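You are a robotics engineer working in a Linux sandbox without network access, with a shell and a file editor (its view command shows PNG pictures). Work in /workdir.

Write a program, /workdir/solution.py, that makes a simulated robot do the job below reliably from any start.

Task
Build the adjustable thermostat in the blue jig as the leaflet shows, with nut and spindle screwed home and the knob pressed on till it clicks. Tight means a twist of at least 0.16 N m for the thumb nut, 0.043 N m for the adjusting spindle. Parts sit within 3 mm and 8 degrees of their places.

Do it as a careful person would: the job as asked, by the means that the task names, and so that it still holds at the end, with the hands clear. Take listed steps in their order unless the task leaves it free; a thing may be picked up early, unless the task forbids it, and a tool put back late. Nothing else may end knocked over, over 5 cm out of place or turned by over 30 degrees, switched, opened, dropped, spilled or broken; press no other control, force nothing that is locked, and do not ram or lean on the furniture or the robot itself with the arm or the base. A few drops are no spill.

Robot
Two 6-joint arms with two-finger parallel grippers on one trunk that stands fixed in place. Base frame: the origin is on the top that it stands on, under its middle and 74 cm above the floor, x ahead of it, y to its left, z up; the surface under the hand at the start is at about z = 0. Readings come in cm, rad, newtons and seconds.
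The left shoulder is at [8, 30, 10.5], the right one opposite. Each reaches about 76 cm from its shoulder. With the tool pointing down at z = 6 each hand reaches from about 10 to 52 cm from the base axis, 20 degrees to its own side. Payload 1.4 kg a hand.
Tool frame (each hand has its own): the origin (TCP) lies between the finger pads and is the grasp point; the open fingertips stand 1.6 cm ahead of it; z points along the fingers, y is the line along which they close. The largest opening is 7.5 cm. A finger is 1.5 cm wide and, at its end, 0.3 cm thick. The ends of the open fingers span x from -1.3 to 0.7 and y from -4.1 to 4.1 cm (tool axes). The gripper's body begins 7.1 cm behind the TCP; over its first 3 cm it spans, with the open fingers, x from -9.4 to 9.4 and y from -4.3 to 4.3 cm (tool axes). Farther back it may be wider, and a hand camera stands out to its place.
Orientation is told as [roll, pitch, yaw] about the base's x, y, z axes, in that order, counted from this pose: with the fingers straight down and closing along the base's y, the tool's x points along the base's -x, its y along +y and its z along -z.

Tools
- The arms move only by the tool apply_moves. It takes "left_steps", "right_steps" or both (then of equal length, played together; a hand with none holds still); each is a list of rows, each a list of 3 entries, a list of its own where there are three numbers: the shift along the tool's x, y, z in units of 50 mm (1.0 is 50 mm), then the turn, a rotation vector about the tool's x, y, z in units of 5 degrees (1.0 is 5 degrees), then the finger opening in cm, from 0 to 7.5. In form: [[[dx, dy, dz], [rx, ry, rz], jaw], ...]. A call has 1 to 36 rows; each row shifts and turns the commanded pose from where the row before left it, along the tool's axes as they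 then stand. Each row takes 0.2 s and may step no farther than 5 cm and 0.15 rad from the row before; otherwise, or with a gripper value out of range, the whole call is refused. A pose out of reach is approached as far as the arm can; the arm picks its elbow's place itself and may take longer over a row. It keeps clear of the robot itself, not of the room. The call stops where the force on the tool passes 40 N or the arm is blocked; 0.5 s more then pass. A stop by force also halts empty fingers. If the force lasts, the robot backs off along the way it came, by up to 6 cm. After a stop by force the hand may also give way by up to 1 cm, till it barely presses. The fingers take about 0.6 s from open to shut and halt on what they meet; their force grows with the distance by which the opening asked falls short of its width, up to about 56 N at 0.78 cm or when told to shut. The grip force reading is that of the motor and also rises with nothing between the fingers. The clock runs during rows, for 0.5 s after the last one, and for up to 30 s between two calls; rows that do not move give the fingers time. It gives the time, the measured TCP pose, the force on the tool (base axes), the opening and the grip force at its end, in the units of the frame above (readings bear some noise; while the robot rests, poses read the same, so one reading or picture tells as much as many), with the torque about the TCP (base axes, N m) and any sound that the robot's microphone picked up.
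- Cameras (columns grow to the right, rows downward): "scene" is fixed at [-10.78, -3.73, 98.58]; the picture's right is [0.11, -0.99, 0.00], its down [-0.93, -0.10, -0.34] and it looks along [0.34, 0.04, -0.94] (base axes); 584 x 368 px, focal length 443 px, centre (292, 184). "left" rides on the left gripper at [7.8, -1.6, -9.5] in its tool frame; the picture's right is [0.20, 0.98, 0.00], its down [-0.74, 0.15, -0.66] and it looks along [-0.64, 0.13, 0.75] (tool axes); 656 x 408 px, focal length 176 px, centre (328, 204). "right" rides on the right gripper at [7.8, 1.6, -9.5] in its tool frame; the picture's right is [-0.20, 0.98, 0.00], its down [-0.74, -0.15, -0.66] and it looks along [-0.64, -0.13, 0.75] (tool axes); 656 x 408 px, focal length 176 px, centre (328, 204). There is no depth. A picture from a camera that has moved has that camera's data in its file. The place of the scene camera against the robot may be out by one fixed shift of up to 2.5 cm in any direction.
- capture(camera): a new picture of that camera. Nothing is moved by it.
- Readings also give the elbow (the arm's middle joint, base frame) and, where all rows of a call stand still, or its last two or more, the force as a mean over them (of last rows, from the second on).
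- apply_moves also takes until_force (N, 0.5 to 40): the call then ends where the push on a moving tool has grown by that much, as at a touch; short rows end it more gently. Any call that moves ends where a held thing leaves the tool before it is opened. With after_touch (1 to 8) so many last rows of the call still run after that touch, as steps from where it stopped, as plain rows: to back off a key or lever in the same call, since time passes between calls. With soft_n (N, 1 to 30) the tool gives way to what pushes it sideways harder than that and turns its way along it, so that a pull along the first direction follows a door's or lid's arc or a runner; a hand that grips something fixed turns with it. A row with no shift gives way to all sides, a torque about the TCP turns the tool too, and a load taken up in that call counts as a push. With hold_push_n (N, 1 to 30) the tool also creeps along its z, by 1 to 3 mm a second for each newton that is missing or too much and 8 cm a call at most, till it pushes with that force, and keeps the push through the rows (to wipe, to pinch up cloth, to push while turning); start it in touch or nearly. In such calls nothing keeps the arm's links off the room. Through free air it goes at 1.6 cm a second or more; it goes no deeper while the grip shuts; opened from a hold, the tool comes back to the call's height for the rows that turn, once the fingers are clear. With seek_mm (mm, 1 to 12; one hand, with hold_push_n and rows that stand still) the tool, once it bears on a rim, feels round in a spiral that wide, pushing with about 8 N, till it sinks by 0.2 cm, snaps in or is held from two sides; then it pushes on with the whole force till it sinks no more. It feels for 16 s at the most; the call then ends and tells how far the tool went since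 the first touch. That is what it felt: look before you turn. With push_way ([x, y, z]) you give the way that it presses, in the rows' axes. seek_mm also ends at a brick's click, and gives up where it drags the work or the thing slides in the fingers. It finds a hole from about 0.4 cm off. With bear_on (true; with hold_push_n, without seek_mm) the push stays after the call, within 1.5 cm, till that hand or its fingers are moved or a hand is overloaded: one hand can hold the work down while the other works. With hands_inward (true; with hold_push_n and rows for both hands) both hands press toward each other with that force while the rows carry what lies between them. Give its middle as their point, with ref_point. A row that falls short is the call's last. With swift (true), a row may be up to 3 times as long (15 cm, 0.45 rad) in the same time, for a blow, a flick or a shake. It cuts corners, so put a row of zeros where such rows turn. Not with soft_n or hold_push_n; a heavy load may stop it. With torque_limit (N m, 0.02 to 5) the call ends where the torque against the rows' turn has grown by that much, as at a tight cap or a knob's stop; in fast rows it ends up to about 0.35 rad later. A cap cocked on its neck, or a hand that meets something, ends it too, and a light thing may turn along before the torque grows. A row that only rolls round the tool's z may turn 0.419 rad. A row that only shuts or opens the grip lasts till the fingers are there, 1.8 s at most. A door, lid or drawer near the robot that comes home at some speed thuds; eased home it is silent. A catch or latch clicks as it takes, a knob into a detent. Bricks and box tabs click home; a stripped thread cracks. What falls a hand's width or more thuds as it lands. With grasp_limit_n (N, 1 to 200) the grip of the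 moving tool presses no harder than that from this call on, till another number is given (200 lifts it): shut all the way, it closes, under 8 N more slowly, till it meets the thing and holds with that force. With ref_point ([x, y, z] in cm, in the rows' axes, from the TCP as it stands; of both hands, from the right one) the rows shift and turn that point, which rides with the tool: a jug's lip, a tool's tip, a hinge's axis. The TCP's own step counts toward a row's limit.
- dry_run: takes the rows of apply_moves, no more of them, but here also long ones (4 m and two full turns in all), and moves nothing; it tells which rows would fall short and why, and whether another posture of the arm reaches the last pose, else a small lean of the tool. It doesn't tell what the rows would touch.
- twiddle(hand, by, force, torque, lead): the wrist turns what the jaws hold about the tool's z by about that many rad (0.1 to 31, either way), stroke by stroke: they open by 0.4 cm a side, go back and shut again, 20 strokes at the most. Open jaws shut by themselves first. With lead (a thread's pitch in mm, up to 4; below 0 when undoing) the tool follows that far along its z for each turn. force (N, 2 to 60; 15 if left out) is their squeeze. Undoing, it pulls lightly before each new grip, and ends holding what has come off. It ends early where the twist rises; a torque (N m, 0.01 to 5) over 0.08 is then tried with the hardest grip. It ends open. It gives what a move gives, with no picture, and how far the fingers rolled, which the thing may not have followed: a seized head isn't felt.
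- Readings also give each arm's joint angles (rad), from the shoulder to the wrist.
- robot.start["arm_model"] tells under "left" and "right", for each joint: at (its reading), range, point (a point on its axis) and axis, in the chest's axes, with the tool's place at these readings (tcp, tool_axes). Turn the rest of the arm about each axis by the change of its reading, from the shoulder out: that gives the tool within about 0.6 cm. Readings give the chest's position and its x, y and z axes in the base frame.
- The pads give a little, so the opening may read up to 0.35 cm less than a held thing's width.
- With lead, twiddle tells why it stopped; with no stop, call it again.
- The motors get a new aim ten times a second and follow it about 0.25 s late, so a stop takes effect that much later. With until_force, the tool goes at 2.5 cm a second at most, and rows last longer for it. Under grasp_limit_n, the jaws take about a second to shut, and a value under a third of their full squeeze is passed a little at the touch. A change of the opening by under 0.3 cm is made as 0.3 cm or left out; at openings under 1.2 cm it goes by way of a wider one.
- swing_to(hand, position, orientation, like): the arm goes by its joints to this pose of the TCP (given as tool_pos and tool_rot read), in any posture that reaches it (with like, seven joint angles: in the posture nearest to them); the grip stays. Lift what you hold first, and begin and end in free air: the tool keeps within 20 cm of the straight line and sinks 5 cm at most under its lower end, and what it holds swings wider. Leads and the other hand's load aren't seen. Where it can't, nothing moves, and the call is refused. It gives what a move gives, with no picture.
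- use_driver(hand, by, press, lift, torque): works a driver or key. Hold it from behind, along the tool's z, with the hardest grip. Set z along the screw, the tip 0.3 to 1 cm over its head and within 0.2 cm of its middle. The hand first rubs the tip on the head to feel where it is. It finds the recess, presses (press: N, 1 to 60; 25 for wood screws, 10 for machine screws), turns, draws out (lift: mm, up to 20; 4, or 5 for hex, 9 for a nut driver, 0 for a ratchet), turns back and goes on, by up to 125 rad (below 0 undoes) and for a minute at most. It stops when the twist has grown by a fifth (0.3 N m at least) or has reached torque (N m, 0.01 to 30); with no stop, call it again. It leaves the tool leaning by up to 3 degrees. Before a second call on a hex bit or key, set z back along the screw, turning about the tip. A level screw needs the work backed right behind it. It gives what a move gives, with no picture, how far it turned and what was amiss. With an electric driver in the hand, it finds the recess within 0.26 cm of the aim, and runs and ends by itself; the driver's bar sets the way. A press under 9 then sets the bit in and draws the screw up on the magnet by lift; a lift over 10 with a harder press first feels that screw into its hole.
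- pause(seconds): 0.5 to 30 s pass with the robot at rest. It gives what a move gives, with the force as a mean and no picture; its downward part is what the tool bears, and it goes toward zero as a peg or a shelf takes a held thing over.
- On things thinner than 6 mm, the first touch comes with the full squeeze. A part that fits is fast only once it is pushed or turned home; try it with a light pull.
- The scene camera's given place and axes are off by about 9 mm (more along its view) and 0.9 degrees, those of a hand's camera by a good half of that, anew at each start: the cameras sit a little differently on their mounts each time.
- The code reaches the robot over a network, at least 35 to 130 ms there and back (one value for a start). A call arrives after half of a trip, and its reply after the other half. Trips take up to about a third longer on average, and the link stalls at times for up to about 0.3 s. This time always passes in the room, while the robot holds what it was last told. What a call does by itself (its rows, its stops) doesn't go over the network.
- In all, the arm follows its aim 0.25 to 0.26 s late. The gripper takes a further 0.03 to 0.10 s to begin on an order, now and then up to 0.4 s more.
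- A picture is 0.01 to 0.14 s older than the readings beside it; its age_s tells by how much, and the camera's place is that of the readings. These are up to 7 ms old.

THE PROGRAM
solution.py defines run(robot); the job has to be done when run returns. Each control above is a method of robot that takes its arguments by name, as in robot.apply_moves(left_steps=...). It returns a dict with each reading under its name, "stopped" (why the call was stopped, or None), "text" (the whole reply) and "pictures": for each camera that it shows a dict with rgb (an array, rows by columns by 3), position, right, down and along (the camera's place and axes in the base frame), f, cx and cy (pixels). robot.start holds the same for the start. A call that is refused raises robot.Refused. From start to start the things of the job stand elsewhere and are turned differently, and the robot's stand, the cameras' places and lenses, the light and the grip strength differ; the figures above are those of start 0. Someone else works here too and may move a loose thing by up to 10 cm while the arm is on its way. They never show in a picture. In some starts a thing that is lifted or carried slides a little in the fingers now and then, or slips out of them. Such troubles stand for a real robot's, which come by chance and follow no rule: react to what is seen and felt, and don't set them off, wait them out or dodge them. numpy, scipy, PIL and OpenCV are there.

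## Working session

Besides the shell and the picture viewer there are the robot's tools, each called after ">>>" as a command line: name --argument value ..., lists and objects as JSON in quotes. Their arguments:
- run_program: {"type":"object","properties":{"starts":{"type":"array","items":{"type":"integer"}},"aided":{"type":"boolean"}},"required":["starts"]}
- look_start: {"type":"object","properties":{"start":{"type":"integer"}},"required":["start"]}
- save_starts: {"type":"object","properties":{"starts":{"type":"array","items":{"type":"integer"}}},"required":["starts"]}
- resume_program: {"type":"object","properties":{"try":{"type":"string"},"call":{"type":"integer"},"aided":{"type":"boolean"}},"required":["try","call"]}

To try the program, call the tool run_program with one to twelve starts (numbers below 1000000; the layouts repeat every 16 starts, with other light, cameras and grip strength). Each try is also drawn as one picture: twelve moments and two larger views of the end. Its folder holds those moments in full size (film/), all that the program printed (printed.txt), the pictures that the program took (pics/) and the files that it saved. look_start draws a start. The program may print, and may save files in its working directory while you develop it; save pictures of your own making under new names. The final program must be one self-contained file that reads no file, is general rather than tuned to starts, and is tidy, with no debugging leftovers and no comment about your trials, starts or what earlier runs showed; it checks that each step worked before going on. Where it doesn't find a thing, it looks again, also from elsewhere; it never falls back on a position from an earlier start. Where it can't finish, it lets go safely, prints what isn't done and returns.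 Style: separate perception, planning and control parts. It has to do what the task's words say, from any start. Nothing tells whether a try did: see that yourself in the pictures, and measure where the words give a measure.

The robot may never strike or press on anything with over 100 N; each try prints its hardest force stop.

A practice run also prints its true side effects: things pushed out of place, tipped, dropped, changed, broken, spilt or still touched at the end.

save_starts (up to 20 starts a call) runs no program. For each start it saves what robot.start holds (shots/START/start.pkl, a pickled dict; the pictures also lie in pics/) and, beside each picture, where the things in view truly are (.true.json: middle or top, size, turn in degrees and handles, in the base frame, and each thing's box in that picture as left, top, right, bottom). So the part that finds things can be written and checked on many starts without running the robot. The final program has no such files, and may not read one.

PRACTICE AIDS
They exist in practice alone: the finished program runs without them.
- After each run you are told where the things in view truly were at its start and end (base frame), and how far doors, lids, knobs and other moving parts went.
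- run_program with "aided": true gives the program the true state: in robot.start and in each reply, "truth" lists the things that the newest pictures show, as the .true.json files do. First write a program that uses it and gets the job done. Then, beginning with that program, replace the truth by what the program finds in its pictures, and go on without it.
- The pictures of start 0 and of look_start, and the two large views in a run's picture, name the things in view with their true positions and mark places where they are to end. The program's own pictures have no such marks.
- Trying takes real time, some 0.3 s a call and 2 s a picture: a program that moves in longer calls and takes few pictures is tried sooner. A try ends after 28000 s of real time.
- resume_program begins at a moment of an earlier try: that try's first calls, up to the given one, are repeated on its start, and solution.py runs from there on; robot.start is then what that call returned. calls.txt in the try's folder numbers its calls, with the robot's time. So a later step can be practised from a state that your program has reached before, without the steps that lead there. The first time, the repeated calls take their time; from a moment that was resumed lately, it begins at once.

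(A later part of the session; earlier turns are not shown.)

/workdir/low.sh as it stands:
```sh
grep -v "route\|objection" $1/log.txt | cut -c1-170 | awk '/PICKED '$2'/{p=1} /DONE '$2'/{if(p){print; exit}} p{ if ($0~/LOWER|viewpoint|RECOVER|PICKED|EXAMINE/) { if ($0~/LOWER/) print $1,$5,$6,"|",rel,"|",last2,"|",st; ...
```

```bash
cd /workdir; for s in 69 71 62 64; do echo == $s; grep "transfer tube" runs/042_start$s/log.txt | cut -c1-200; sh low.sh runs/042_start$s tube | cut -c1-150; done
```

```text
== 69
[1076 552s] transfer tube [29.26 14.05  0.04] 12.8s 97 0 direct 1.22 left contact [-0.   -0.32  1.08] toolz [ 0.04 -0.08 -1.  ] toolx [-0.51  0.86 -0.09] [-0.    1.   -0.09]
[1965 1557s] transfer tube [29.25 14.1   0.04] 12.6s 87 0 direct 1.11 left contact [-0.   -0.29  1.07] toolz [ 0.02 -0.05 -1.  ] toolx [-0.46  0.89 -0.05] [-0.    1.   -0.08]
[1094 573s] PICKED tube left 0.84 T[30.1, 14.1, 4.0] 121/1 z[3.0, 5.1]
[1096 577s] viewpoint right 0.1s [26.54  3.1   6.31] None
[1098 578s] viewpoint right 0.7s [26.54  3.1   6.31] [  0.28 -16.73   8.55]
[1128 False 1.37 |  | look80 HELD[9 -2 1|4/2 y-0] |  [0.8 -1.1 -5.1|-24 -32 -2]
[1158 False 1.44 |  | look86 HELD[9 -1 0|4/1 y0] |  [0.1 -0.7 -5.4|-26 -15 1]
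[1189 False 1.44 |  | look93 HELD[9 -1 0|5/1 y0] |  [0.1 -0.9 -5.5|-29 -7 -4]
[1222 False 1.47 |  | look99 HELD[9 -1 0|5/2 y-0] |  [0.5 -1.6 -6.1|-37 -32 -16]
[1258 False 1.44 |  | look106 HELD[9 -1 0|6/3 y-1] |  [0.6 -1.1 -5.6|-23 -38 -26]
[1300 False 1.46 |  | look113 HELD[9 -2 0|6/2 y-0] |  [0.3 -0.4 -6.2|-31 -0 -5]
[1332 False 1.47 |  | look120 HELD[9 -2 0|6/3 y-1] |  [-0.4 -1.0 -5.9|-43 -18 -2]
[1349 889s] viewpoint right 2.1s [26.54  3.11  6.28] None
[1351 890s] viewpoint right 0.8s [26.54  3.11  6.28] [  1.42 -19.62   6.51]
[1393 False 1.45 |  | look131 HELD[10 -2 -0|6/3 y-1] |  [0.2 -0.7 -6.0|-34 -16 -4]
[1421 False 1.45 |  | look137 HELD[9 -2 0|5/2 y-1] |  [0.5 -2.0 -5.6|-40 -22 -10]
[1449 False 1.44 |  | look143 HELD[9 -2 0|6/3 y-0] |  [-0.1 0.4 -5.9|-31 -5 8]
[1487 False 1.46 |  | look151 HELD[9 -2 0|6/2 y-1] |  [-0.3 -0.7 -6.0|-34 -6 -3]
[1522 False 1.47 |  | look158 HELD[9 -1 0|5/2 y-1] |  [0.3 -0.9 -6.1|-34 -21 -4]
[1555 False 1.46 |  | look165 HELD[9 -2 -0|6/3 y-2] |  [-0.1 -0.0 -6.0|-28 -32 -12]
[1582 False 1.47 |  | look171 HELD[9 -1 0|6/2 y-2] |  [-0.4 -1.0 -6.1|-31 -27 -8]
[1597 1201s] viewpoint right 0.1s [26.53  3.12  6.31] None
[1598 1202s] viewpoint right 0.8s [26.53  3.12  6.31] None
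[1600 1203s] viewpoint right 0.9s [26.53  3.12  6.31] [ -1.74 -23.84   6.77]
[1656 False 1.44 |  | look184 HELD[9 -2 0|6/3 y-1] |  [-0.0 -0.6 -5.9|-34 -17 -8]
[1682 False 1.43 |  | look190 HELD[9 -2 -0|5/2 y-1] |  [-0.7 0.1 -5.5|-32 -13 7]
[1712 False 1.43 |  | look196 HELD[9 -1 1|5/2 y-0] |  [0.5 -2.1 -5.6|-29 -11 -11]
[1743 False 1.42 |  | look202 HELD[9 -2 0|5/2 y-1] |  [0.5 -0.2 -5.7|-33 -12 1]
[1780 False 1.42 |  | look210 HELD[9 -2 0|5/3 y-1] |  [0.2 -0.2 -5.5|-29 2 6]
[1809 False 1.44 |  | look216 HELD[9 -1 0|6/3 y-0] |  [0.3 -0.6 -5.7|-37 -6 -7]
[1835 False 1.41 |  | look222 HELD[9 -2 1|6/3 y-0] |  [0.5 -0.5 -5.4|-34 -12 -15]
[1842 1501s] RECOVER the tube does not go onto the bracket T[27.4, 2.8, 7.7] 87/3 z[6.6, 8.7]
[1985 1579s] PICKED tube left 0.81 T[30.0, 14.1, 4.0] 117/2 z[2.9, 5.0]
[1989 1583s] viewpoint right 0.7s [26.52  3.16  6.32] [-16.09 -11.36   6.69]
[2025 True 0.06 |  | look242 HELD[9 -1 -0|3/3 y-0] |  [0.1 -0.6 -0.7|-31 -41 2]
[2033 1645s] EXAMINE tube 0.84/166x2 1.35 [-0.2 0.3 0.2|2 -3 1611] tilt 0.2 T[27.4, 3.0, 3.6] 95/0 z[2.6, 4.6]
[2033 1645s] DONE tube T[27.4, 3.0, 3.6] 95/0 z[2.6, 4.6] T[27.5, 1.0, 4.0] -90/0 z[1.9, 6.1]
== 71
[1141 633s] transfer tube [34.16 15.11 -0.01] 8.2s 70 0 direct 1.23 left contact [-0.   -0.32  1.08] toolz [ 0.07 -0.06 -1.  ] toolx [-0.67  0.73 -0.09] [-0.02  1.   -0.09]
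[2046 1600s] transfer tube [34.46 15.22 -0.  ] 9.4s 78 0 direct 1.12 left contact [-0.   -0.25  1.05] toolz [-0.01  0.01 -1.  ] toolx [-0.68  0.74  0.01] [-1.   -0.02  0.01]
[1162 653s] PICKED tube left 0.81 T[33.6, 14.6, 4.0] -140/2 z[3.0, 5.1]
[1166 656s] viewpoint right 0.5s [23.3  3.6  6.3] [  0.85 -16.96   6.5 ]
[1199 False 1.36 |  | look80 HELD[-9 -6 0|4/1 y0] |  [0.2 -0.8 -5.3|-38 -4 -2]
[1231 False 0.74 |  | look87 HELD[-9 -6 0|4/2 y1] |  [0.2 -0.1 -7.2|-16 -3 2]
[1266 False 1.45 |  | look94 HELD[-9 -6 -0|5/3 y1] |  [0.6 -0.4 -5.9|-34 -7 -0]
[1300 False 1.43 |  | look101 HELD[-9 -6 0|5/2 y2] |  [0.3 -1.7 -5.6|-31 -14 -9]
[1341 False 1.27 |  | look108 HELD[-9 -6 1|5/3 y2] |  [-0.0 -0.6 -4.1|-28 -25 -6]
[1375 False 1.43 |  | look115 HELD[-9 -7 -0|5/2 y2] |  [0.1 -1.1 -5.7|-28 -24 -3]
[1413 False 1.36 |  | look123 HELD[-9 -6 0|5/3 y2] |  [1.0 -0.8 -5.0|-31 -28 21]
[1430 970s] viewpoint right 0.8s [23.36  3.55  6.3 ] [ -2.57 -18.99   7.33]
[1471 False 1.42 |  | look134 HELD[-10 -6 -0|5/3 y1] |  [0.2 -0.6 -5.9|-27 -34 -16]
[1501 False 1.34 |  | look140 HELD[-9 -6 0|4/2 y0] |  [0.5 -2.2 -5.2|-32 -21 -3]
[1529 False 1.41 |  | look146 HELD[-9 -6 0|5/3 y-1] |  [0.3 -0.2 -5.5|-28 -34 10]
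[1564 False 1.34 |  | look153 HELD[-9 -6 0|4/2 y-2] |  [1.2 -0.4 -4.9|-23 -18 8]
[1603 False 1.42 |  | look160 HELD[-9 -6 0|5/2 y-2] |  [0.1 -1.2 -5.5|-26 -34 -20]
[1642 False 1.43 |  | look167 HELD[-9 -6 1|5/2 y-2] |  [0.4 -0.5 -5.6|-31 -27 -3]
[1680 False 1.43 |  | look174 HELD[-9 -6 1|5/2 y-3] |  [0.3 -0.0 -5.7|-26 -11 -17]
[1697 1293s] viewpoint right 0.1s [23.33  3.55  6.31] None
[1698 1293s] viewpoint right 0.7s [23.33  3.55  6.31] None
[1700 1294s] viewpoint right 0.8s [23.33  3.55  6.31] [ -0.79 -25.3   11.75]
[1743 False 1.41 |  | look184 HELD[-9 -6 0|5/2 y-3] |  [0.6 -1.0 -5.7|-12 -14 -20]
[1775 False 1.41 |  | look191 HELD[-9 -6 0|6/3 y-3] |  [0.0 -0.0 -5.5|-16 -25 9]
[1790 False 2.70 |  | look195 HELD[-9 -7 0|3/1 y-3] |  [-0.1 -0.4 -1.8|3 -15 9]
[1821 False 1.39 |  | look201 HELD[-9 -6 1|5/3 y-3] |  [0.0 -0.0 -5.2|-19 -18 5]
[1854 False 1.40 |  | look207 HELD[-9 -6 0|4/1 y-3] |  [0.6 -0.8 -5.2|-25 -1 6]
[1889 False 2.70 |  | look214 HELD[-9 -6 0|4/1 y-2] |  [0.1 0.6 -1.6|-3 6 -10]
[1914 False 1.42 |  | look220 HELD[-8 -6 0|5/2 y-2] |  [-0.0 -0.5 -5.6|-23 -8 -6]
[1920 1533s] RECOVER the tube does not go onto the bracket T[22.5, 3.0, 7.5] 176/3 z[6.5, 8.6]
[2066 1618s] PICKED tube left 0.78 T[33.7, 14.6, 3.7] -141/1 z[2.7, 4.8]
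[2071 1622s] viewpoint right 0.5s [23.39  3.64  6.29] [-15.81 -10.21   7.92]
[2112 True 0.03 |  | look242 HELD[-9 -5 -1|2/2 y-0] |  [-0.4 -0.1 -0.3|-26 24 -15]
[2119 1674s] EXAMINE tube 0.78/134x2 1.42 [-0.4 0.3 0.4|17 37 3107] tilt 1.5 T[22.5, 3.1, 3.6] -91/0 z[2.6, 4.6]
[2119 1674s] DONE tube T[22.5, 3.1, 3.6] -91/0 z[2.6, 4.6] T[22.5, 1.0, 4.0] -90/0 z[1.9, 6.1]
== 62
[1223 653s] transfer tube [18.05 -6.81  0.  ] 17.3s 123 0 direct 1.23 left contact [ 0.   -0.32  1.08] toolz [ 0.04 -0.07 -1.  ] toolx [-0.48  0.87 -0.09] [ 0.02  1.   -0.09]
[1243 673s] PICKED tube left 0.78 T[18.7, -6.8, 3.8] 29/1 z[2.7, 4.8]
[1247 677s] viewpoint right 0.6s [26.97  2.85  6.29] [  2.83 -15.27   4.61]
[1279 False 1.27 |  | look88 HELD[5 1 0|4/2 y1] |  [0.6 -0.4 -4.2|-28 -30 5]
[1310 False 1.29 |  | look95 HELD[4 1 -0|4/1 y1] |  [0.5 0.3 -4.4|-14 -9 2]
[1356 False 1.47 |  | look103 HELD[4 1 -0|5/2 y1] |  [0.3 -0.8 -6.1|-36 -2 0]
[1390 False 1.46 |  | look110 HELD[5 1 -0|5/2 y2] |  [0.6 -1.1 -5.9|-25 -26 -14]
[1415 False 1.36 |  | look116 HELD[4 1 -0|5/3 y2] |  [0.4 -0.4 -5.0|-20 -34 -10]
[1444 False 1.47 |  | look122 HELD[4 1 0|5/2 y2] |  [-0.8 -1.0 -5.9|-33 -14 3]
[1469 False 1.47 |  | look128 HELD[5 1 -0|5/2 y2] |  [0.2 -0.6 -6.1|-30 0 -7]
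[1482 955s] viewpoint right 0.6s [27.06  2.85  6.29] [-16.23  -8.78   7.18]
[1520 False 1.25 |  | look138 HELD[4 2 -0|5/3 y1] |  [0.5 -0.9 -4.0|-36 -22 -1]
[1555 False 0.81 |  | look145 HELD[5 1 1|4/3 y-0] |  [0.2 -1.8 -7.7|-36 -19 -0]
[1588 True 0.09 |  | look153 HELD[4 2 -0|4/3 y-0] |  [-0.2 -0.2 -0.9|-38 -22 9]
[1594 1077s] EXAMINE tube 0.87/151x2 1.40 [-0.3 0.3 0.5|-3 -6 1576] tilt 0.4 T[27.5, 3.2, 3.6] 0/0 z[2.6, 4.6]
[1594 1077s] DONE tube T[27.5, 3.2, 3.6] 0/0 z[2.6, 4.6] T[27.5, 1.0, 4.0] -90/0 z[1.9, 6.1]
== 64
[1003 590s] transfer tube [ 16.91 -17.33  -0.  ] 13.0s 90 0 direct 0.88 left contact [-0.59 -0.    1.27] toolz [-0.27 -0.33 -0.91] toolx [ 0.58  0.7  -0.42] [-0.91  0.   -0.42]
[1038 621s] PICKED tube left 0.82 T[16.6, -17.4, 3.3] -37/0 z[2.3, 4.4]
[1043 630s] viewpoint right 0.6s [27.85 13.19  6.31] [  3.46 -16.4    6.05]
[1079 True 0.07 |  | look84 HELD[-4 -1 -0|2/2 y1] |  [0.2 -0.1 -0.5|16 32 -6]
[1086 686s] EXAMINE tube 0.86/158x2 1.39 [-0.0 0.2 0.3|4 9 -1590] tilt 0.5 T[27.5, 13.1, 3.6] 89/0 z[2.6, 4.6]
[1086 686s] DONE tube T[27.5, 13.1, 3.6] 89/0 z[2.6, 4.6] T[27.5, 11.0, 4.0] -90/0 z[1.9, 6.1]
```

```bash
cd /workdir; for d in runs/039_start*; do echo == $d; grep "transfer tube" $d/log.txt | cut -c30-200; sh low.sh $d tube | grep -v "PICKED\|DONE\|EXAMINE" | cut -c1-130; done
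```

```text
== runs/039_start49
.09 18.34  0.49] 9.1s 68 0 direct 1.11 left contact [ 0.25 -0.    1.05] toolz [-0.  0. -1.] toolx [-0.98 -0.18  0.  ] [-0.  1. -0.]
[1104 691s] viewpoint right 1.7s [27.74  3.18  6.3 ] [-14.39  -8.51   7.51]
[1137 True 0.03 |  | look78 HELD[-3 -0 0|3/2 y-1] |  [0.5 0.2 -0.5|29 -24 9]
== runs/039_start50
.21 15.98 -0.03] 6.0s 32 0 direct 1.09 left contact [ 0.14 -0.    1.04] toolz [-0.09  0.   -1.  ] toolx [-1.    0.03  0.09] [-1.   -0.    0.09]
[1070 710s] viewpoint right 0.6s [23.16  8.08  6.31] [ -7.08 -15.33   2.62]
[1100 True -0.02 |  | look83 HELD[-7 1 -0|3/3 y-1] |  [0.4 -0.4 0.1|-25 -30 13]
== runs/039_start51
.51  0.53 -0.  ] 17.8s 121 0 direct 1.28 left contact [-0.   -0.25  1.05] toolz [-0.  0. -1.] toolx [-0.74  0.67  0.  ] [0.02 1.   0.  ]
[1645 869s] viewpoint right 0.2s [22.62  7.97  6.3 ] None
[1645 870s] viewpoint right 0.3s [22.62  7.97  6.3 ] None
[1647 870s] viewpoint right 0.8s [22.62  7.97  6.3 ] [  0.59 -21.86   7.79]
[1682 True 0.05 |  | look99 HELD[-1 0 0|3/2 y0] |  [0.3 -0.6 -0.5|-17 -26 -10]
== runs/039_start52
7.96 -18.95   0.  ] 12.5s 80 0 direct 0.96 right contact [0.57 0.   1.22] toolz [ 0.32 -0.11 -0.94] toolx [-0.89  0.31 -0.34] [-0.01 -0.94 -0.34]
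[1803 904s] viewpoint left 0.6s [22.58 13.21  6.31] [-0.1  18.55  6.34]
[1844 True 0.07 |  | look95 HELD[-1 -1 0|3/2 y-0] |  [1.1 0.4 -0.7|-21 -36 16]
== runs/039_start53
.33 14.07  0.  ] 14.1s 95 0 direct 1.23 left contact [ 0.   -0.25  1.05] toolz [ 0. -0. -1.] toolx [-0.5   0.86 -0.  ] [-1. -0.  0.]
[1121 664s] viewpoint right 0.5s [26.67  3.08  6.3 ] [-13.8   -8.13   7.94]
[1158 True -0.10 |  | look78 HELD[8 0 -0|3/3 y0] |  [0.2 -0.1 0.8|-25 28 22]
== runs/039_start54
6.2  -16.34   0.02] 18.2s 121 0 direct 1.11 right contact [ 0.44 -0.    1.12] toolz [ 0.17  0.01 -0.99] toolx [-0.98 -0.04 -0.17] [ 0.   -0.98 -0.17]
[1074 641s] viewpoint left 0.7s [26.72  3.07  6.3 ] [-11.28  12.24   6.79]
[1111 True 0.08 |  | look77 HELD[7 -1 -0|3/3 y1] |  [0.6 -0.3 -0.7|-19 -31 -2]
== runs/039_start55
4.25 14.87  0.01] 8.3s 70 0 direct 1.25 left contact [-0.   -0.25  1.05] toolz [ 0.  0. -1.] toolx [-0.71  0.71 -0.  ] [-1.   -0.02  0.  ]
[1762 1421s] viewpoint right 0.7s [23.25  3.19  6.31] [-12.68  -8.34   6.96]
[1801 True -0.08 |  | look158 HELD[-7 -2 -0|3/3 y-0] |  [-0.0 0.0 0.5|-36 27 -8]
== runs/039_start56
6.   -19.42   0.  ] 13.3s 95 0 direct 1.00 right contact [0.   0.25 1.05] toolz [-0.  0. -1.] toolx [ 0.71 -0.7  -0.  ] [1.   0.01 0.  ]
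[1356 772s] viewpoint left 0.6s [22.27  8.13  6.31] [13.71 11.42  9.28]
[1395 True 0.02 |  | look89 HELD[3 -0 -0|2/3 y-1] |  [0.2 -0.3 -0.3|-25 -41 5]
== runs/039_start57
8.79 -12.26   0.01] 9.0s 58 0 direct 0.82 right contact [-0.   -0.61  1.33] toolz [ 0.38 -0.32 -0.87] toolx [-0.66  0.56 -0.5 ] [-0.02 -0.87 -0.5 ]
[1166 825s] viewpoint left 0.9s [23.24 17.85  6.3 ] [-1.42 10.23 11.08]
[1211 True -0.05 |  | look88 HELD[-8 2 0|2/3 y-1] |  [-0.2 -0.4 0.5|-46 23 1]
== runs/039_start58
5.06 -11.74  -0.  ] 10.7s 72 0 direct 1.06 right contact [0.54 0.   1.18] toolz [ 0.19  0.18 -0.97] toolx [-0.7  -0.67 -0.26] [-0.01 -0.97 -0.26]
[1223 740s] viewpoint left 0.9s [27.03  2.81  6.32] [ 2.45 17.14  5.69]
[1253 True -0.06 |  | look80 HELD[5 3 0|3/2 y-0] |  [0.2 -0.1 0.6|-21 -37 -11]
== runs/039_start59
0.46 -16.29   0.01] 13.4s 86 0 direct 1.08 right contact [0.25 0.   1.05] toolz [-0.  0. -1.] toolx [-0.21 -0.98 -0.  ] [-1.    0.02  0.  ]
[1098 647s] viewpoint left 0.9s [27.47 -2.29  6.32] [-12.2    5.92   3.03]
[1130 True 0.07 |  | look77 HELD[1 3 0|2/2 y0] |  [0.4 0.4 -0.6|37 -40 6]
== runs/039_start60
.6  15.16 -0.  ] 2.6s 12 0 direct 0.83 left contact [0.59 0.   1.27] toolz [ 0.4   0.14 -0.91] toolx [-0.86 -0.3  -0.42] [ 0.01  0.91 -0.42]
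[1068 735s] viewpoint right 0.6s [22.72  7.94  6.31] [  0.04 -10.01  10.99]
[1104 True -0.03 |  | look77 HELD[-2 2 0|2/2 y1] |  [0.5 0.5 0.3|15 -34 16]
```

```bash
cd /workdir && ls && cat src/i_job.py
```

```text
__pycache__
am.py
am_left.pkl
am_right.pkl
ba.pkl
ba.py
ba0.py
ba1.py
bav.py
build.py
cams0.pkl
crops.py
dev.py
e1.py
e2.py
e3.py
e4.py
e5.py
e_tmp.py
ed.py
fb.pkl
fb.py
final.py
fingH.pkl
harness.py
lint.py
low.sh
mont.py
o1.txt
o2.txt
old
pics
pm.py
py
rep.sh
runs
shots
sol_drop.py
sol_full.py
sol_noscrew.py
sol_res.py
sol_right.py
solution.py
src
start0
t1.py
t10.py
t11.py
t12.py
t13.py
t14.py
t15.py
t16.py
t17.py
t18.py
t19.py
t2.py
t20.py
t21.py
t22.py
t23.py
t24.py
t25.py
t26.py
t27.py
t28.py
t3.py
t30.py
t31.py
t32.py
t33.pkl
t33.py
t34.py
t35.py
t4.py
t40.py
t41.py
t42.py
t43.py
t44.py
t45.py
t46.py
t47.py
t48.py
t49.py
t5.py
t50.py
t51.py
t52.py
t53.py
t54.py
t55.py
t56.py
t57.py
t58.py
t6.py
t7.py
t8.py
t9.pkl
t9.py
v
vw.py
from h_plan import *
# =============================================================================
# Planning: the job, step by step
# =============================================================================

# Each part goes over or into the mouth of a guide.  Heights count from the bracket's foot: that of the
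# part's seat, that at which it is let go, and that at which it is clear of everything.
Step = collections.namedtuple("Step", "name guide mouth seat release clear")
STUD, SLEEVE, SHAFT = (STUD_X, 0, STUD_TOP), (0, 0, 2.08), (0, 0, 4.68)
STEPS = (Step("bracket", "jig", (0, 0, 2.19), 0.0, 0.0, 0.3),
         Step("bimetal", "bracket", STUD, 0.5, 0.95, 4.2),
         Step("pin", "bimetal", (CUP_X, 0, CUP_TOP), 0.67, 0.72, 2.8),
         Step("tube", "bracket", STUD, 0.64, 1.4, 4.2),
         Step("spacer", "tube", SLEEVE, 0.62, 1.5, 4.2),
         Step("copper", "tube", SLEEVE, 1.24, 1.68, 4.2),
         Step("spacer", "tube", SLEEVE, 1.36, 1.85, 4.2),
         Step("brass", "tube", SLEEVE, 1.98, 2.35, 4.2),
         Step("spacer", "tube", SLEEVE, 2.1, 2.28, 4.2),
         Step("bridge", "bracket", STUD, 2.76, 2.9, 4.2),
         Step("washer", "bracket", STUD, 2.94, 3.4, 4.2),
         Step("nut", "bracket", STUD, 3.58, 3.7, 4.2),
         Step("spindle", "bridge", (BUSH_X, 0, BUSH_TOP), 3.0, 3.05, 4.3),
         Step("ring", "spindle", SHAFT, 5.47, 6.05, 7.2),
         Step("knob", "spindle", SHAFT, 5.87, 6.7, 7.2))
YAW_AIM = {"bracket": 0.007, "bridge": 0.012, "bimetal": 0.012, "copper": 0.016, "brass": 0.016, "tube": 0.025}
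SEEN_SEATED = {"washer": 0.43, "knob": 0.5}      # the share of its edges that shows a part on its seat, if not 0.62
IN_PLACE = np.array([0.3, 0.3, 0.3, 0.14, 0.14, 0.14])
OFF_SEAT = np.array([0.2, 0.2, 0.4, 0.2, 0.2, 0.15])      # how a part may hang on its guide
# Where a part that does not go on is aimed beside the mouth: x and y, and a turn in units of its yaw aim.
ASIDE = np.array([(-0.07, 0, 0), (0, 0, 1.5), (0.07, 0, 0), (0, 0, -1.5), (0, -0.06, 0), (0, 0.06, 0), (-0.12, 0, 0),
                  (0.12, 0, 0)])

# A thread's pitch, the height of its part when home, that of the fingertips over the part's foot, the grip,
# and the twist in N m to be read.  The grip slips before the thread can strip.
Thread = collections.namedtuple("Thread", "pitch home bite grip twist")
THREADS = {"nut": Thread(0.08, 3.1, 0.5, 40.0, 0.22), "spindle": Thread(0.1, 2.48, 2.22, 26.0, 0.08)}
HOLD_DOWN = 6.0      # keeps the bracket in its pocket against the twist

OVERVIEWS = np.array([(0.45, -0.44, 1.33, 1.39, np.pi / 2, 1.72), (0.18, -0.37, 1.89, 1.42, np.pi / 2, 0.63),
                      (0.14, -0.53, 1.92, 1.39, np.pi / 2, -1.0), (-0.5, -0.44, 1.5, 1.39, np.pi / 2, 0.0)])
# The searches for a part gone astray: how far around, the score that will do, and whether it may have fallen over.
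SEARCHES = ((13.0, LIKELY + 0.1, False), (100.0, LIKELY, False), (100.0, LIKELY, True), (20.0, LIKELY - 0.1, True))
GRIP_FORCE = 20.0
ROUGH = np.array([0.12, 0.12, 0.15, 0.03, 0.03, 0.03])
GRIPPING = np.array([0.06, 0.03, 0.05, 0.015, 0.025, 0.025])


class Mishap(Setback):
    """The load has to be gripped anew."""


class Failure(Exception):
    """The job cannot be finished."""


class Job:
    def __init__(self, robot):
        self.scene = Scene(robot)
        self.rig, self.belief, self.planner = self.scene.rig, self.scene.belief, Planner(self.scene)
        self.stack, self.seats, self.last_seen, self.fallen = [], {}, {}, set()
        self.source, self.asides, self.twists = None, ASIDE, collections.defaultdict(list)

    # ---- getting about ----

    def go(self, arm, posture):
        for margin in ROUTE_MARGIN * np.array([1.0, 1.0, 0.6, 0.3]):
            route = self.planner.route(arm, posture, margin=margin)
            with contextlib.suppress(Balk):
                if route:
                    return arm.glide(route)
                way_out = self.planner.way_out(arm)
                if way_out is not None:
                    arm.glide([way_out], pace=1.5)
        raise Setback(f"there is no clear way for the {arm.side} arm")

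    def park(self, *arms):
        for arm in sorted(arms, key=lambda arm: -arm.hand.place[2]):
            if np.abs(arm.q - PARKED).max() > 0.1:
                self.go(arm, PARKED)

    def go_over(self, arm, hand, heights):
        """Takes the hand to the first of these heights over the pose that is in easy reach."""
        postures, margins = arm.posture(np.array([raised(hand, height) for height in heights]))
        self.go(arm, postures[np.argmax(np.minimum(margins, 0.06))])

    def go_and_see(self, arm, sights, distances, elevations, **wishes):
        """Takes the arm's camera to where it sees these points, if it can."""
        for _ in range(2):
            route = self.planner.viewpoint(arm, sights, distances, elevations, **wishes)
            with contextlib.suppress(Balk):
                if route:
                    arm.glide(route)
                    return True
        return False

    def rise(self, arm, height):
        """Lifts the hand straight up, at first in fine steps."""
        start = arm.hand.world
        for lift in (0.35, 0.8):
            arm.settle(arm.hand, raised(start, lift), np.array([0.06, 0.06, 0.2, 0.03, 0.03, 0.03]), 2)
        postures, margins = arm.posture(np.array([raised(start, lift) for lift in np.linspace(0.8, height, 6)]))
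        arm.glide([arm.q + postures[max(0, (margins > 0.04).sum() - 1)] - postures[0]], pace=1.0)

    def servo(self, arm, frame, goal, tolerance, watchers, tries=4):
        """Moves and looks in turn till the frame is seen to be at the goal."""
        for _ in range(tries):
            arm.settle(frame, goal(), tolerance)
            self.scene.look(*watchers)
            if (np.abs(miss_of(frame, goal())) < 1.4 * tolerance).all():
                return True
        return False

    # ---- getting to know the table ----

    def calibrate(self, arm):
        """Measures the camera's mount with the fingers held up against the wall."""
        arm.relax()
        arm.glide([arm.q - 0.35 * SHOULDER, PARKED])
        for roll in (0.0, 0.5, -0.5):
            arm.glide([PARKED + roll * WRIST_ROLL])
            fitted = 0
            for gap in (MAX_GAP, 4.0, 1.3):
                arm.open(gap)
                fitted += self.scene.fit_fingers(arm)
            if fitted > 1:
                return
        raise Setback(f"the {arm.side} camera does not show its fingers")

    def set_up(self):
        for arm in self.rig.arms:
            self.calibrate(arm)
        views = []
        for swing, least_match in ((0.0, 0.8), (-0.2, 0.72), (0.15, 0.64), (-0.1, 0.56)):
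            for arm in self.rig.arms:
                for posture in OVERVIEWS:
                    arm.glide([posture + swing * BASE_YAW])
                    views.append(self.scene.keep_view(arm))
                arm.glide([PARKED])
            if self.scene.find_scenery(views, least_match):
                return
        raise Setback("the jig, the board and the rack are not to be seen")

    def open_table(self):
        """The cells in which a part may lie within reach."""
        feet = [arm.foot for arm in self.rig.arms]
        in_reach = np.any([around(foot.place, 54.0) for foot in feet], axis=0)
        standing = footprint([*feet, self.scene.trunk]) | grown(footprint(self.scene.leaflets), 1.5)
        return in_reach & (CELLS[..., 0] > -3) & (CELLS[..., 0] < FAR_EDGE) & ~standing

    def survey(self, area, sharpness, distances, elevations):
        """Takes stills till they show the area with so many pixels to the cm, as far as the arms get."""
        stills, points, lacking = [], at_level(CELLS, 1.0), area.copy()
        (left, right), across, few = self.rig.arms, CELLS[..., 1], min(10 / CELL ** 2, 0.2 * area.sum())
        for arm, share in ((left, across > -4), (right, across < 12), (left, across > -12)):
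            while (lacking & share).any():
                crowd = cv2.GaussianBlur(np.float32(lacking & share), (0, 0), 5 / CELL) * (lacking & share)
                middle = CELLS[np.unravel_index(crowd.argmax(), crowd.shape)]
                sights = points[lacking & around(middle, 12.0)]
                if len(sights) <= few:
                    break
                share = share & ~around(middle, 6.0)
                self.park(self.rig.other(arm))
                if self.go_and_see(arm, sights[::len(sights) // 40 + 1], distances, elevations):
                    stills.append(self.scene.still(arm))
                    lacking &= stills[-1].sample(points)[1] < sharpness
        return stills

    def find_parts(self, names, area, least_score, fallen=False):
        """Looks for these parts in the area, and more closely where it is in doubt."""
        self.park(*self.rig.arms)
        known = self.scene.to_strangers
        self.scene.to_strangers = known * ~area
        try:
            stills = self.survey(area, 6.0, (18, 27), (0.9, 1.4))
        finally:
            self.scene.to_strangers = known
        visits = np.zeros(area.shape)
        for tries_left in range(5, -1, -1):
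            results = [(name, *self.scene.identify(stills, name, area, least_score, fallen))
                       for name in sorted(names, key=BY_SIZE.index)]
            if not self.stack and len(names) > 1:
                self.scene.note_strangers(stills)
            names, unsure = [], []
            for name, part, doubts in results:
                spots = [around(carry(where, SHAPES[name].middle), 2.0) for where in doubts]
                spots = [spot for spot in spots if visits[spot].sum() < 1.2 * spot.sum()]
                names, unsure = names + [name] * bool(spots), unsure + [part] * bool(spots)
                for spot in spots if tries_left else ():
                    stills += self.survey(spot, 8.0, (13, 18), (0.75, 1.15))
                    visits += spot
            for part in filter(None, unsure):
                self.scene.parts.remove(part)
                self.last_seen.setdefault(part.name, part.middle)

    def take_stock(self):
        area = self.open_table() & around(self.scene.fixtures["jig"].place - (0, 8, 0), 40.0)
        self.find_parts([step.name for step in STEPS], area, LIKELY)

    def loose(self, name):
        return next((part for part in self.scene.parts if part.name == name and part not in self.stack), None)

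    def lose(self, part, fallen=True):
        """Notes that the part is no longer where it was believed to be, and whether it may have fallen over."""
        self.scene.parts.remove(part)
        self.last_seen[part.name] = part.middle
        if fallen:
            self.fallen.add(part.name)

    def search(self, name, radius, least_score):
        """Looks for a part that has gone astray around the place where it was last."""
        count, middle = len(self.scene.parts), self.last_seen.get(name, self.foot[:3, 3])
        self.find_parts([name], self.open_table() & around(middle, radius), least_score, name in self.fallen)
        return self.scene.parts[-1] if len(self.scene.parts) > count else None

    def locate(self, name):
        """The loose part of this name, searched for farther and farther if need be."""
        for radius, least_score, fallen in SEARCHES:
            if fallen:
                self.fallen.add(name)
            part = self.loose(name) or self.search(name, radius, least_score)
            if part:
                return part
        raise Failure(f"the {name} is nowhere to be seen")

    # ---- places in the thermostat ----

    def guide(self, step):
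        return next(thing for thing in (self.scene.fixtures["jig"], *self.stack) if thing.name == step.guide)

    @property
    def foot(self):
        """The pose of the bracket, or of its place in the jig."""
        return self.stack[0].world if self.stack else self.scene.fixtures["jig"].world @ pose(JIG_FLOOR * UP)

    def mouth(self, step):
        """Where the guide's mouth is, in the bracket's axes."""
        return carry(inverse(self.foot) @ self.guide(step).world, step.mouth)

    def on_guide(self, step, height):
        """The pose of the step's part at this height."""
        return self.foot @ pose((*self.mouth(step)[:2], height))

    def in_jig(self, part):
        return inverse(self.scene.fixtures["jig"].world) @ part.world

    def height_of(self, part):
        return carry(inverse(self.foot), part.place)[2]

    # ---- handling ----

    def pick(self, part, way):
        arm, tip = way.arm, Frame(pose(TIP * UP), way.arm.hand)
        arm.open(way.width + SPARE_GAP)
        self.go_over(arm, part.world @ way.hold, (4.0, 3.0, 2.0))
        self.belief.widen(part, spread((0.1, 0.1, 0), 0), np.eye(3))
        if part.parent is None and self.scene.shown(self.scene.look(arm), part) < 0.45:
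            self.lose(part, fallen=False)
            raise Setback(f"the {part.name} is not where it was")
        for height, tolerance in ((1.6, ROUGH), (0.7, ROUGH * [1, 0.5, 1, 1, 1, 1]), (0.0, GRIPPING)):
            self.servo(arm, tip, lambda: raised(part.world @ way.hold @ tip.local, height), tolerance, [arm], 3)
        arm.shut(GRIP_FORCE)
        if abs(arm.gap - way.width + 0.1) > min(0.3, 0.45 * way.width):
            self.lose(part)
            raise Setback(f"the fingers missed the {part.name}")
        self.source = None if part.parent else part.world
        self.take(arm, part, way.hold)
        self.scene.look(arm)
        self.rise(arm, 3.0 if self.source is not None else 5.0)

    def take(self, arm, part, hold):
        """Notes that the part is in the hand, which has squared it up between the pads."""
        twist = twist_between(hold, inverse(part.world) @ arm.hand.world) * [1, 0, 1, 1, 1, 0]
        part.parent, part.local, arm.load = arm.hand, inverse(hold @ pose(twist[:3], twist[3:])), part
        self.belief.reset(part, spread((0.08, 0.02, 0.06), (0.03, 0.03, 0.015)), arm.hand.world[:3, :3])

    def check_load(self, arm, watchers):
        """Measures anew how the load sits in the fingers."""
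        part = arm.load
        self.belief.widen(part, spread((0.03, 0.01, 0.03), (0.01, 0.015, 0.005)), arm.hand.world[:3, :3])
< truncated lines 384-415 >
...s: -0.8 * (towards @ along) ** 2 - 0.4 * towards[:, 2]):
                return [arm, other]
        return [arm]

    def loosen(self, part):
        """Allows for what a touch may have shifted."""
        self.belief.widen(part, spread(0.02, 0.01))
        for thing in self.stack:
            play = 0.03 if thing.name == "tube" else 0.02 if thing is self.stack[-1] else 0.005
            self.belief.widen(thing, spread((0.015, 0.015, 0.004), (0.006, 0.004, play * (thing.name not in ROUND))))

    def highest(self, step, height):
        """How high a part that is aimed at this height may stop and still count as being on its guide."""
        return np.clip(self.mouth(step)[2] - 0.3, height + 0.17, height + 0.4)

    def lower(self, arm, step, goal, watchers):
        """Takes the load from just over the guide's mouth down to where it is let go; tells whether it got there."""
        part, entry = arm.load, self.mouth(step)[2]
        rest = entry - 0.3 - step.release
        for height in np.linspace(entry - 0.3, step.release, int(rest / 0.9 + 1.8)) if rest > 0.15 else [step.release]:
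            sideways = 0.035 if height > entry - 0.5 else 0.06
            tolerance = np.array([sideways, sideways, 0.07, 0.045, 0.045, 1.3 * YAW_AIM.get(part.name, 0.1)])
            arm.settle(part, goal(height), tolerance, 4)
            self.loosen(part)
            self.scene.look(*watchers)
            if self.height_of(part) > self.highest(step, height):
                return False
        return True

    def thread_on(self, arm, step, spin):
        """Brings the load over the guide and down along it; gives the arms that watch."""
        part, entry, yaw, aside = arm.load, self.mouth(step)[2], YAW_AIM.get(step.name, 0.1), np.zeros(3)

        def goal(height):
            return self.on_guide(step, height) @ pose((*aside[:2], 0), aside[2] * yaw * (step.name not in ROUND)) @ spin

        def hand_at(height):
            return goal(height) @ inverse(part.local)
        self.go_over(arm, hand_at(step.clear), (2.5, 1.8, 1.2))
        rim = carry(self.on_guide(step, entry), [(0.5 * np.cos(a), 0.5 * np.sin(a), z) for a in QUARTERS for z in (-0.3, 0.3)])
        low = part.shape.edges[part.shape.edges[:, 2] < 0.65, :3]
        sights = np.vstack([rim, carry(goal(entry + 0.2), low[::len(low) // 12])])
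        watchers = self.watch(arm, sights, [hand_at(entry + 0.2), hand_at(step.release)])
        self.scene.look(*watchers)
        rough, fine = np.array([0.07, 0.07, 0.1, 0.018, 0.018, yaw]), np.array([0.025, 0.025, 0.07, 0.035, 0.035, yaw])
        self.servo(arm, part, lambda: goal(step.clear + 0.8), rough, watchers, 1)
        self.check_load(arm, watchers)
        for height in np.arange(step.clear + 0.3, entry + 0.5, -0.9):
            self.servo(arm, part, lambda: goal(height), rough, watchers, 2)
        for _ in range(7):
            for tries in (2, 4):
                if self.servo(arm, part, lambda: goal(entry + 0.16), fine, watchers, tries):
                    break
                if self.height_of(part) > entry + 0.6:
                    raise Mishap(f"something is in the way of the {part.name}")
            if self.lower(arm, step, goal, watchers):
                return watchers
            self.servo(arm, part, lambda: goal(entry + 0.5), rough, watchers, 1)
            self.loosen(part)
            self.check_load(arm, watchers)
            if part.name in BLADES and step.seat + arm.overreach + 0.06 > self.highest(step, step.release):
                raise Mishap(f"the {part.name} has slid too far up between the fingers")
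            aside, self.asides = self.asides[0], np.roll(self.asides, -1, 0)
        raise Setback(f"the {part.name} does not go onto the {step.guide}")

    def mount(self, arm, step, spin):
        """Threads the load on, after a setback anew with the other hand looking from elsewhere."""
        for tries_left in (2, 1, 0):
            try:
                return self.thread_on(arm, step, spin)
            except Setback as setback:
                if isinstance(setback, Mishap) or arm.gap < 0.12 or not tries_left:
                    raise
                print(f"Trying again to thread the {step.name} on: {setback}.")
            self.park(self.rig.other(arm))
            if self.height_of(arm.load) < step.clear + 0.5:
                self.rise(arm, step.clear + 1.5 - self.height_of(arm.load))

    def press_home(self, arm, step, spin, watchers):
        """Pushes the load on, harder and harder; tells whether it has clicked."""
        part, sounds = arm.load, self.rig.sounds
        sounds.clear()
        arm.shut(200.0)
        for force in [*range(4, 37, 3)] * 2:
            hand = self.on_guide(step, max(self.height_of(part), step.seat + 0.1) - 0.05) @ spin @ inverse(part.local)
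            with contextlib.suppress(Setback):
                arm.push(part.place, force, arm.posture(hand)[0])
            self.loosen(part)
            self.scene.look(*watchers)
            if any("snap" in sound or "click" in sound for sound in sounds):
                arm.relax()
                return True
        arm.relax()
        return False

    def wind(self, arm, thread, commands, stride):
        """Turns the grip along the commands, till two of the last readings are well over the idle twist."""
        twists, row = self.twists[thread], 1
        while row < len(commands):
            twists.append(arm.trace(commands[row:row + stride]))
            rises, row = np.array(twists[-4:]) - np.median(twists), row + stride
            if (rises > thread.twist).sum() > 1 and rises[-1] > 0.5 * thread.twist:
                return True
            if rises[-1] > 0.5 * thread.twist:
                stride = 1
        return False

    def screw_home(self, part, step):
        thread, width = THREADS[part.name], CONTACTS[part.name][0][3]

        def hand(lift=0.0):
            return self.on_guide(step, self.height_of(part) + thread.bite + TIP + lift) @ pose(rotation=TOOL_DOWN)
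        arm, turns = self.planner.stroke(hand())
        tip, top = Frame(pose(TIP * UP), arm.hand), part.shape.box[1, 2] - thread.bite
        self.park(self.rig.other(arm))
        arm.open(width + 1.2)
        self.go_over(arm, hand() @ turns[0], top + np.array([2.0, 1.5, 1.0]))
        for lift in np.arange(top + 0.5, 0.5, -1.0):
            self.servo(arm, tip, lambda: hand(lift) @ turns[0] @ tip.local, ROUGH, [arm], 2)
        for _ in range(20):
            if self.scene.look(arm).match(part, faint=True) < 0.42:
                raise Setback(f"the {part.name} is not where it was")
            self.servo(arm, tip, lambda: hand() @ turns[0] @ tip.local, GRIPPING * [1, 1.3, 2, 1.7, 1, 4], [arm])
            to_go = self.height_of(part) - thread.home
            arm.shut(thread.grip)
            sinks = np.linspace(0, 0.6 * thread.pitch, len(turns))
            postures = arm.posture(np.array([hand(-sink) @ turned for sink, turned in zip(sinks, turns)]))[0]
            commands = arm.led(postures) + arm.yielding(postures, part.place, HOLD_DOWN)
            tight = self.wind(arm, thread, commands, 2 if to_go < 0.16 else 4 if to_go < 0.3 else 8)
            arm.trace([arm.q - SAG])
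            arm.open(width + 1.2)
            to_go = max(to_go - 0.4 * thread.pitch, -0.05)
            self.scene.rest(part, self.on_guide(step, thread.home + to_go), 0.03, 0, self.stack[0])
            self.belief.widen(part, spread((0, 0, 0.1), (0.02, 0.02, 0)))
            self.loosen(part)
            self.scene.look(arm)
            if tight and self.height_of(part) < thread.home + 0.2:
                self.rise(arm, top + 1.5)
                return True
            row = np.abs(postures[:, 5] - arm.q[5]).argmin()
            arm.trace(arm.led(arm.posture(hand(0.1) @ turns[max(row, 1)::-1])[0]))
            arm.relax()
        raise Setback(f"the {part.name} does not come tight")

    # ---- the steps ----

    def examine(self, part, seat, views, arm, least_extra):
        """Measures a part near its seat, from more sides if the views will not do; tells how well it shows."""
        enough = SEEN_SEATED.get(part.name, 0.62)
        sights = carry(seat, part.shape.edges[::len(part.shape.edges) // 20, :3])
        for extra in range(4):
            if extra:
                sides = unit([(view.camera.place - part.middle) * [1, 1, 0] for view in views])
                with contextlib.suppress(Setback):
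                    self.park(self.rig.other(arm))
                self.go_and_see(arm, sights, (8, 13), (0.3, 0.9),
                                merit=lambda towards: -((towards @ sides.T) ** 2).mean(1) - 0.5 * (towards @ sides.T).max(1))
                views = views + self.scene.frozen_views(arm)
            fit = self.scene.measure(part, seat, views)
            plain = fit.match(part, faint=True) > enough and fit.seen(part, faint=True) > (100 if part.name == "pin" else 50)
            if plain and extra >= least_extra:
                break
        lead = 15 + 0.12 * fit.seen(part, faint=True)
        return self.scene.relocate(part, views, fit, pose(part.middle), OFF_SEAT, lead).match(part, faint=True) / enough

    def is_askew(self, part, step):
        miss = twist_between(self.on_guide(step, step.seat), part.world)
        yaw = 0.0 if part.name in (*ROUND, "tube") else miss[5] / (0.055 if part.name == "bimetal" else 0.09)
        return np.abs([*miss[:3] / 0.27, tilt_of(inverse(self.foot) @ part.world) / 0.11, yaw]).max() > 1

    def check_seat(self, part, step, watchers=None):
        """Makes sure that the part sits in its place, looking closer if it seems not to; if not, it counts as loose again."""
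        watchers = watchers or sorted(self.rig.arms, key=lambda arm: -np.linalg.norm(arm.foot.place - part.place))
        for seat, least_extra in ((part.world, 0), (self.on_guide(step, step.seat), 3)):
            shown = self.examine(part, seat, self.scene.frozen_views(*watchers), watchers[-1], least_extra)
            if shown < 0.9:
                self.lose(part)
                if self.search(part.name, 13.0, LIKELY + 0.1):
                    raise Setback(f"the {part.name} has not stayed on its seat")
                if shown < 0.7:
                    raise Setback(f"the {part.name} is not to be seen on its seat")
                self.scene.parts.append(part)
            if not self.is_askew(part, step):
                self.stack.append(part)
                return
        raise Setback(f"the {part.name} sits askew")

    def fit_part(self, step):
        """Takes the step's part to its seat, by way of the table if one grip will not do; tells whether it is there."""
        part = self.locate(step.name)
        goal, rise = self.on_guide(step, step.release), max(step.clear, STUD_TOP) + 1.0 - step.release
        self.park(*self.rig.arms)
        way, direct = self.planner.move_for(part, goal, rise)
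        if not way and part.parent and step.name != "knob":
            self.check_seat(part, step)
            return True
        if not way:
            if part.parent is None:
                self.lose(part, fallen=False)
            raise Setback(f"no grip takes the {part.name} to its seat")
        arm, spin = way.arm, inverse(goal) @ way.goal
        self.pick(part, way)
        if not direct:
            self.set_down(arm, way.goal)
            return False
        watchers = self.mount(arm, step, spin)
        loose = step.name == "knob" and not self.press_home(arm, step, spin, watchers)
        self.let_go(arm, self.on_guide(step, step.seat) @ spin, 0.04, self.stack[0] if self.stack else self.scene.fixtures["jig"])
        with contextlib.suppress(Setback):
            self.rise(arm, rise + 0.5)
        if loose:
            raise Setback("the knob does not click")
        self.check_seat(part, step, watchers)
        return True

    def keep_pin(self):
        """Makes sure that the pin still stands in its cup, and sets it in anew if not."""
        pin, step = next(part for part in self.stack if part.name == "pin"), STEPS[2]
        self.stack.remove(pin)
        try:
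            self.check_seat(pin, step)
        except Setback as setback:
            print(f"Setting the pin in anew: {setback}.")
            self.carry_out(step)

    def free_hands(self):
        """Puts back what a hand still holds, and lifts the hands clear of the work."""
        for arm in self.rig.arms:
            with contextlib.suppress(Setback):
                if arm.load and arm.gap > 0.12:
                    self.rise(arm, 4.5)
                    self.park(self.rig.other(arm))
                    spot = next(self.planner.free_spots(arm.load, np.eye(4), arm.load.place))
                    self.set_down(arm, pose((*spot[:2, 3], 0), yaw_of(arm.load.world)) if self.source is None else self.source)
            if arm.load:
                self.lose(arm.load)
                arm.load = None
            with contextlib.suppress(Setback):
                if not arm.jaw:
                    arm.open(arm.gap + 0.7)
                if arm.hand.place[2] < 12:
                    self.rise(arm, 4.5)

    def persist(self, what, action):
        """Repeats an action till it works, freeing the hands after each setback."""
        self.planner.whim, self.asides = 0.0, ASIDE
        for _ in range(12):
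            try:
                if action():
                    return
            except Setback as setback:
                print(f"Trying again to {what}: {setback}.")
                self.planner.whim += 0.15
                self.free_hands()
        raise Failure(f"it was not possible to {what}")

    def carry_out(self, step):
        if step.name == "brass":      # the last moment at which the pin can be got at
            self.keep_pin()
        self.persist(f"fit the {step.name}", lambda: self.fit_part(step))
        if step.name in THREADS:
            self.persist(f"screw the {step.name} home", lambda: self.screw_home(self.stack[-1], step))
        self.seats[self.stack[-1]] = self.in_jig(self.stack[-1])

    def shifted(self):
        """The names of the parts that have been seen to leave their seats since they were fitted."""
        return [part.name for part in self.stack if (np.abs(twist_between(self.seats[part], self.in_jig(part))) > IN_PLACE).any()]

    def withdraw(self):
        self.free_hands()
        for arm in self.rig.arms * 2:
            with contextlib.suppress(Setback):
                self.park(arm)


def run(robot):
    job, steps = Job(robot), list(STEPS)
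    try:
        job.set_up()
        job.take_stock()
        while steps:
            job.carry_out(steps[0])
            steps.pop(0)
        shifted = ", ".join(job.shifted())
        print(f"All parts are fitted, but not in place any more: {shifted}." if shifted else "The thermostat is built.")
    except (Setback, Failure) as reason:
        print(f"Stopped, as {reason}. Not done: {', '.join(step.name for step in steps)}.")
    job.withdraw()
```

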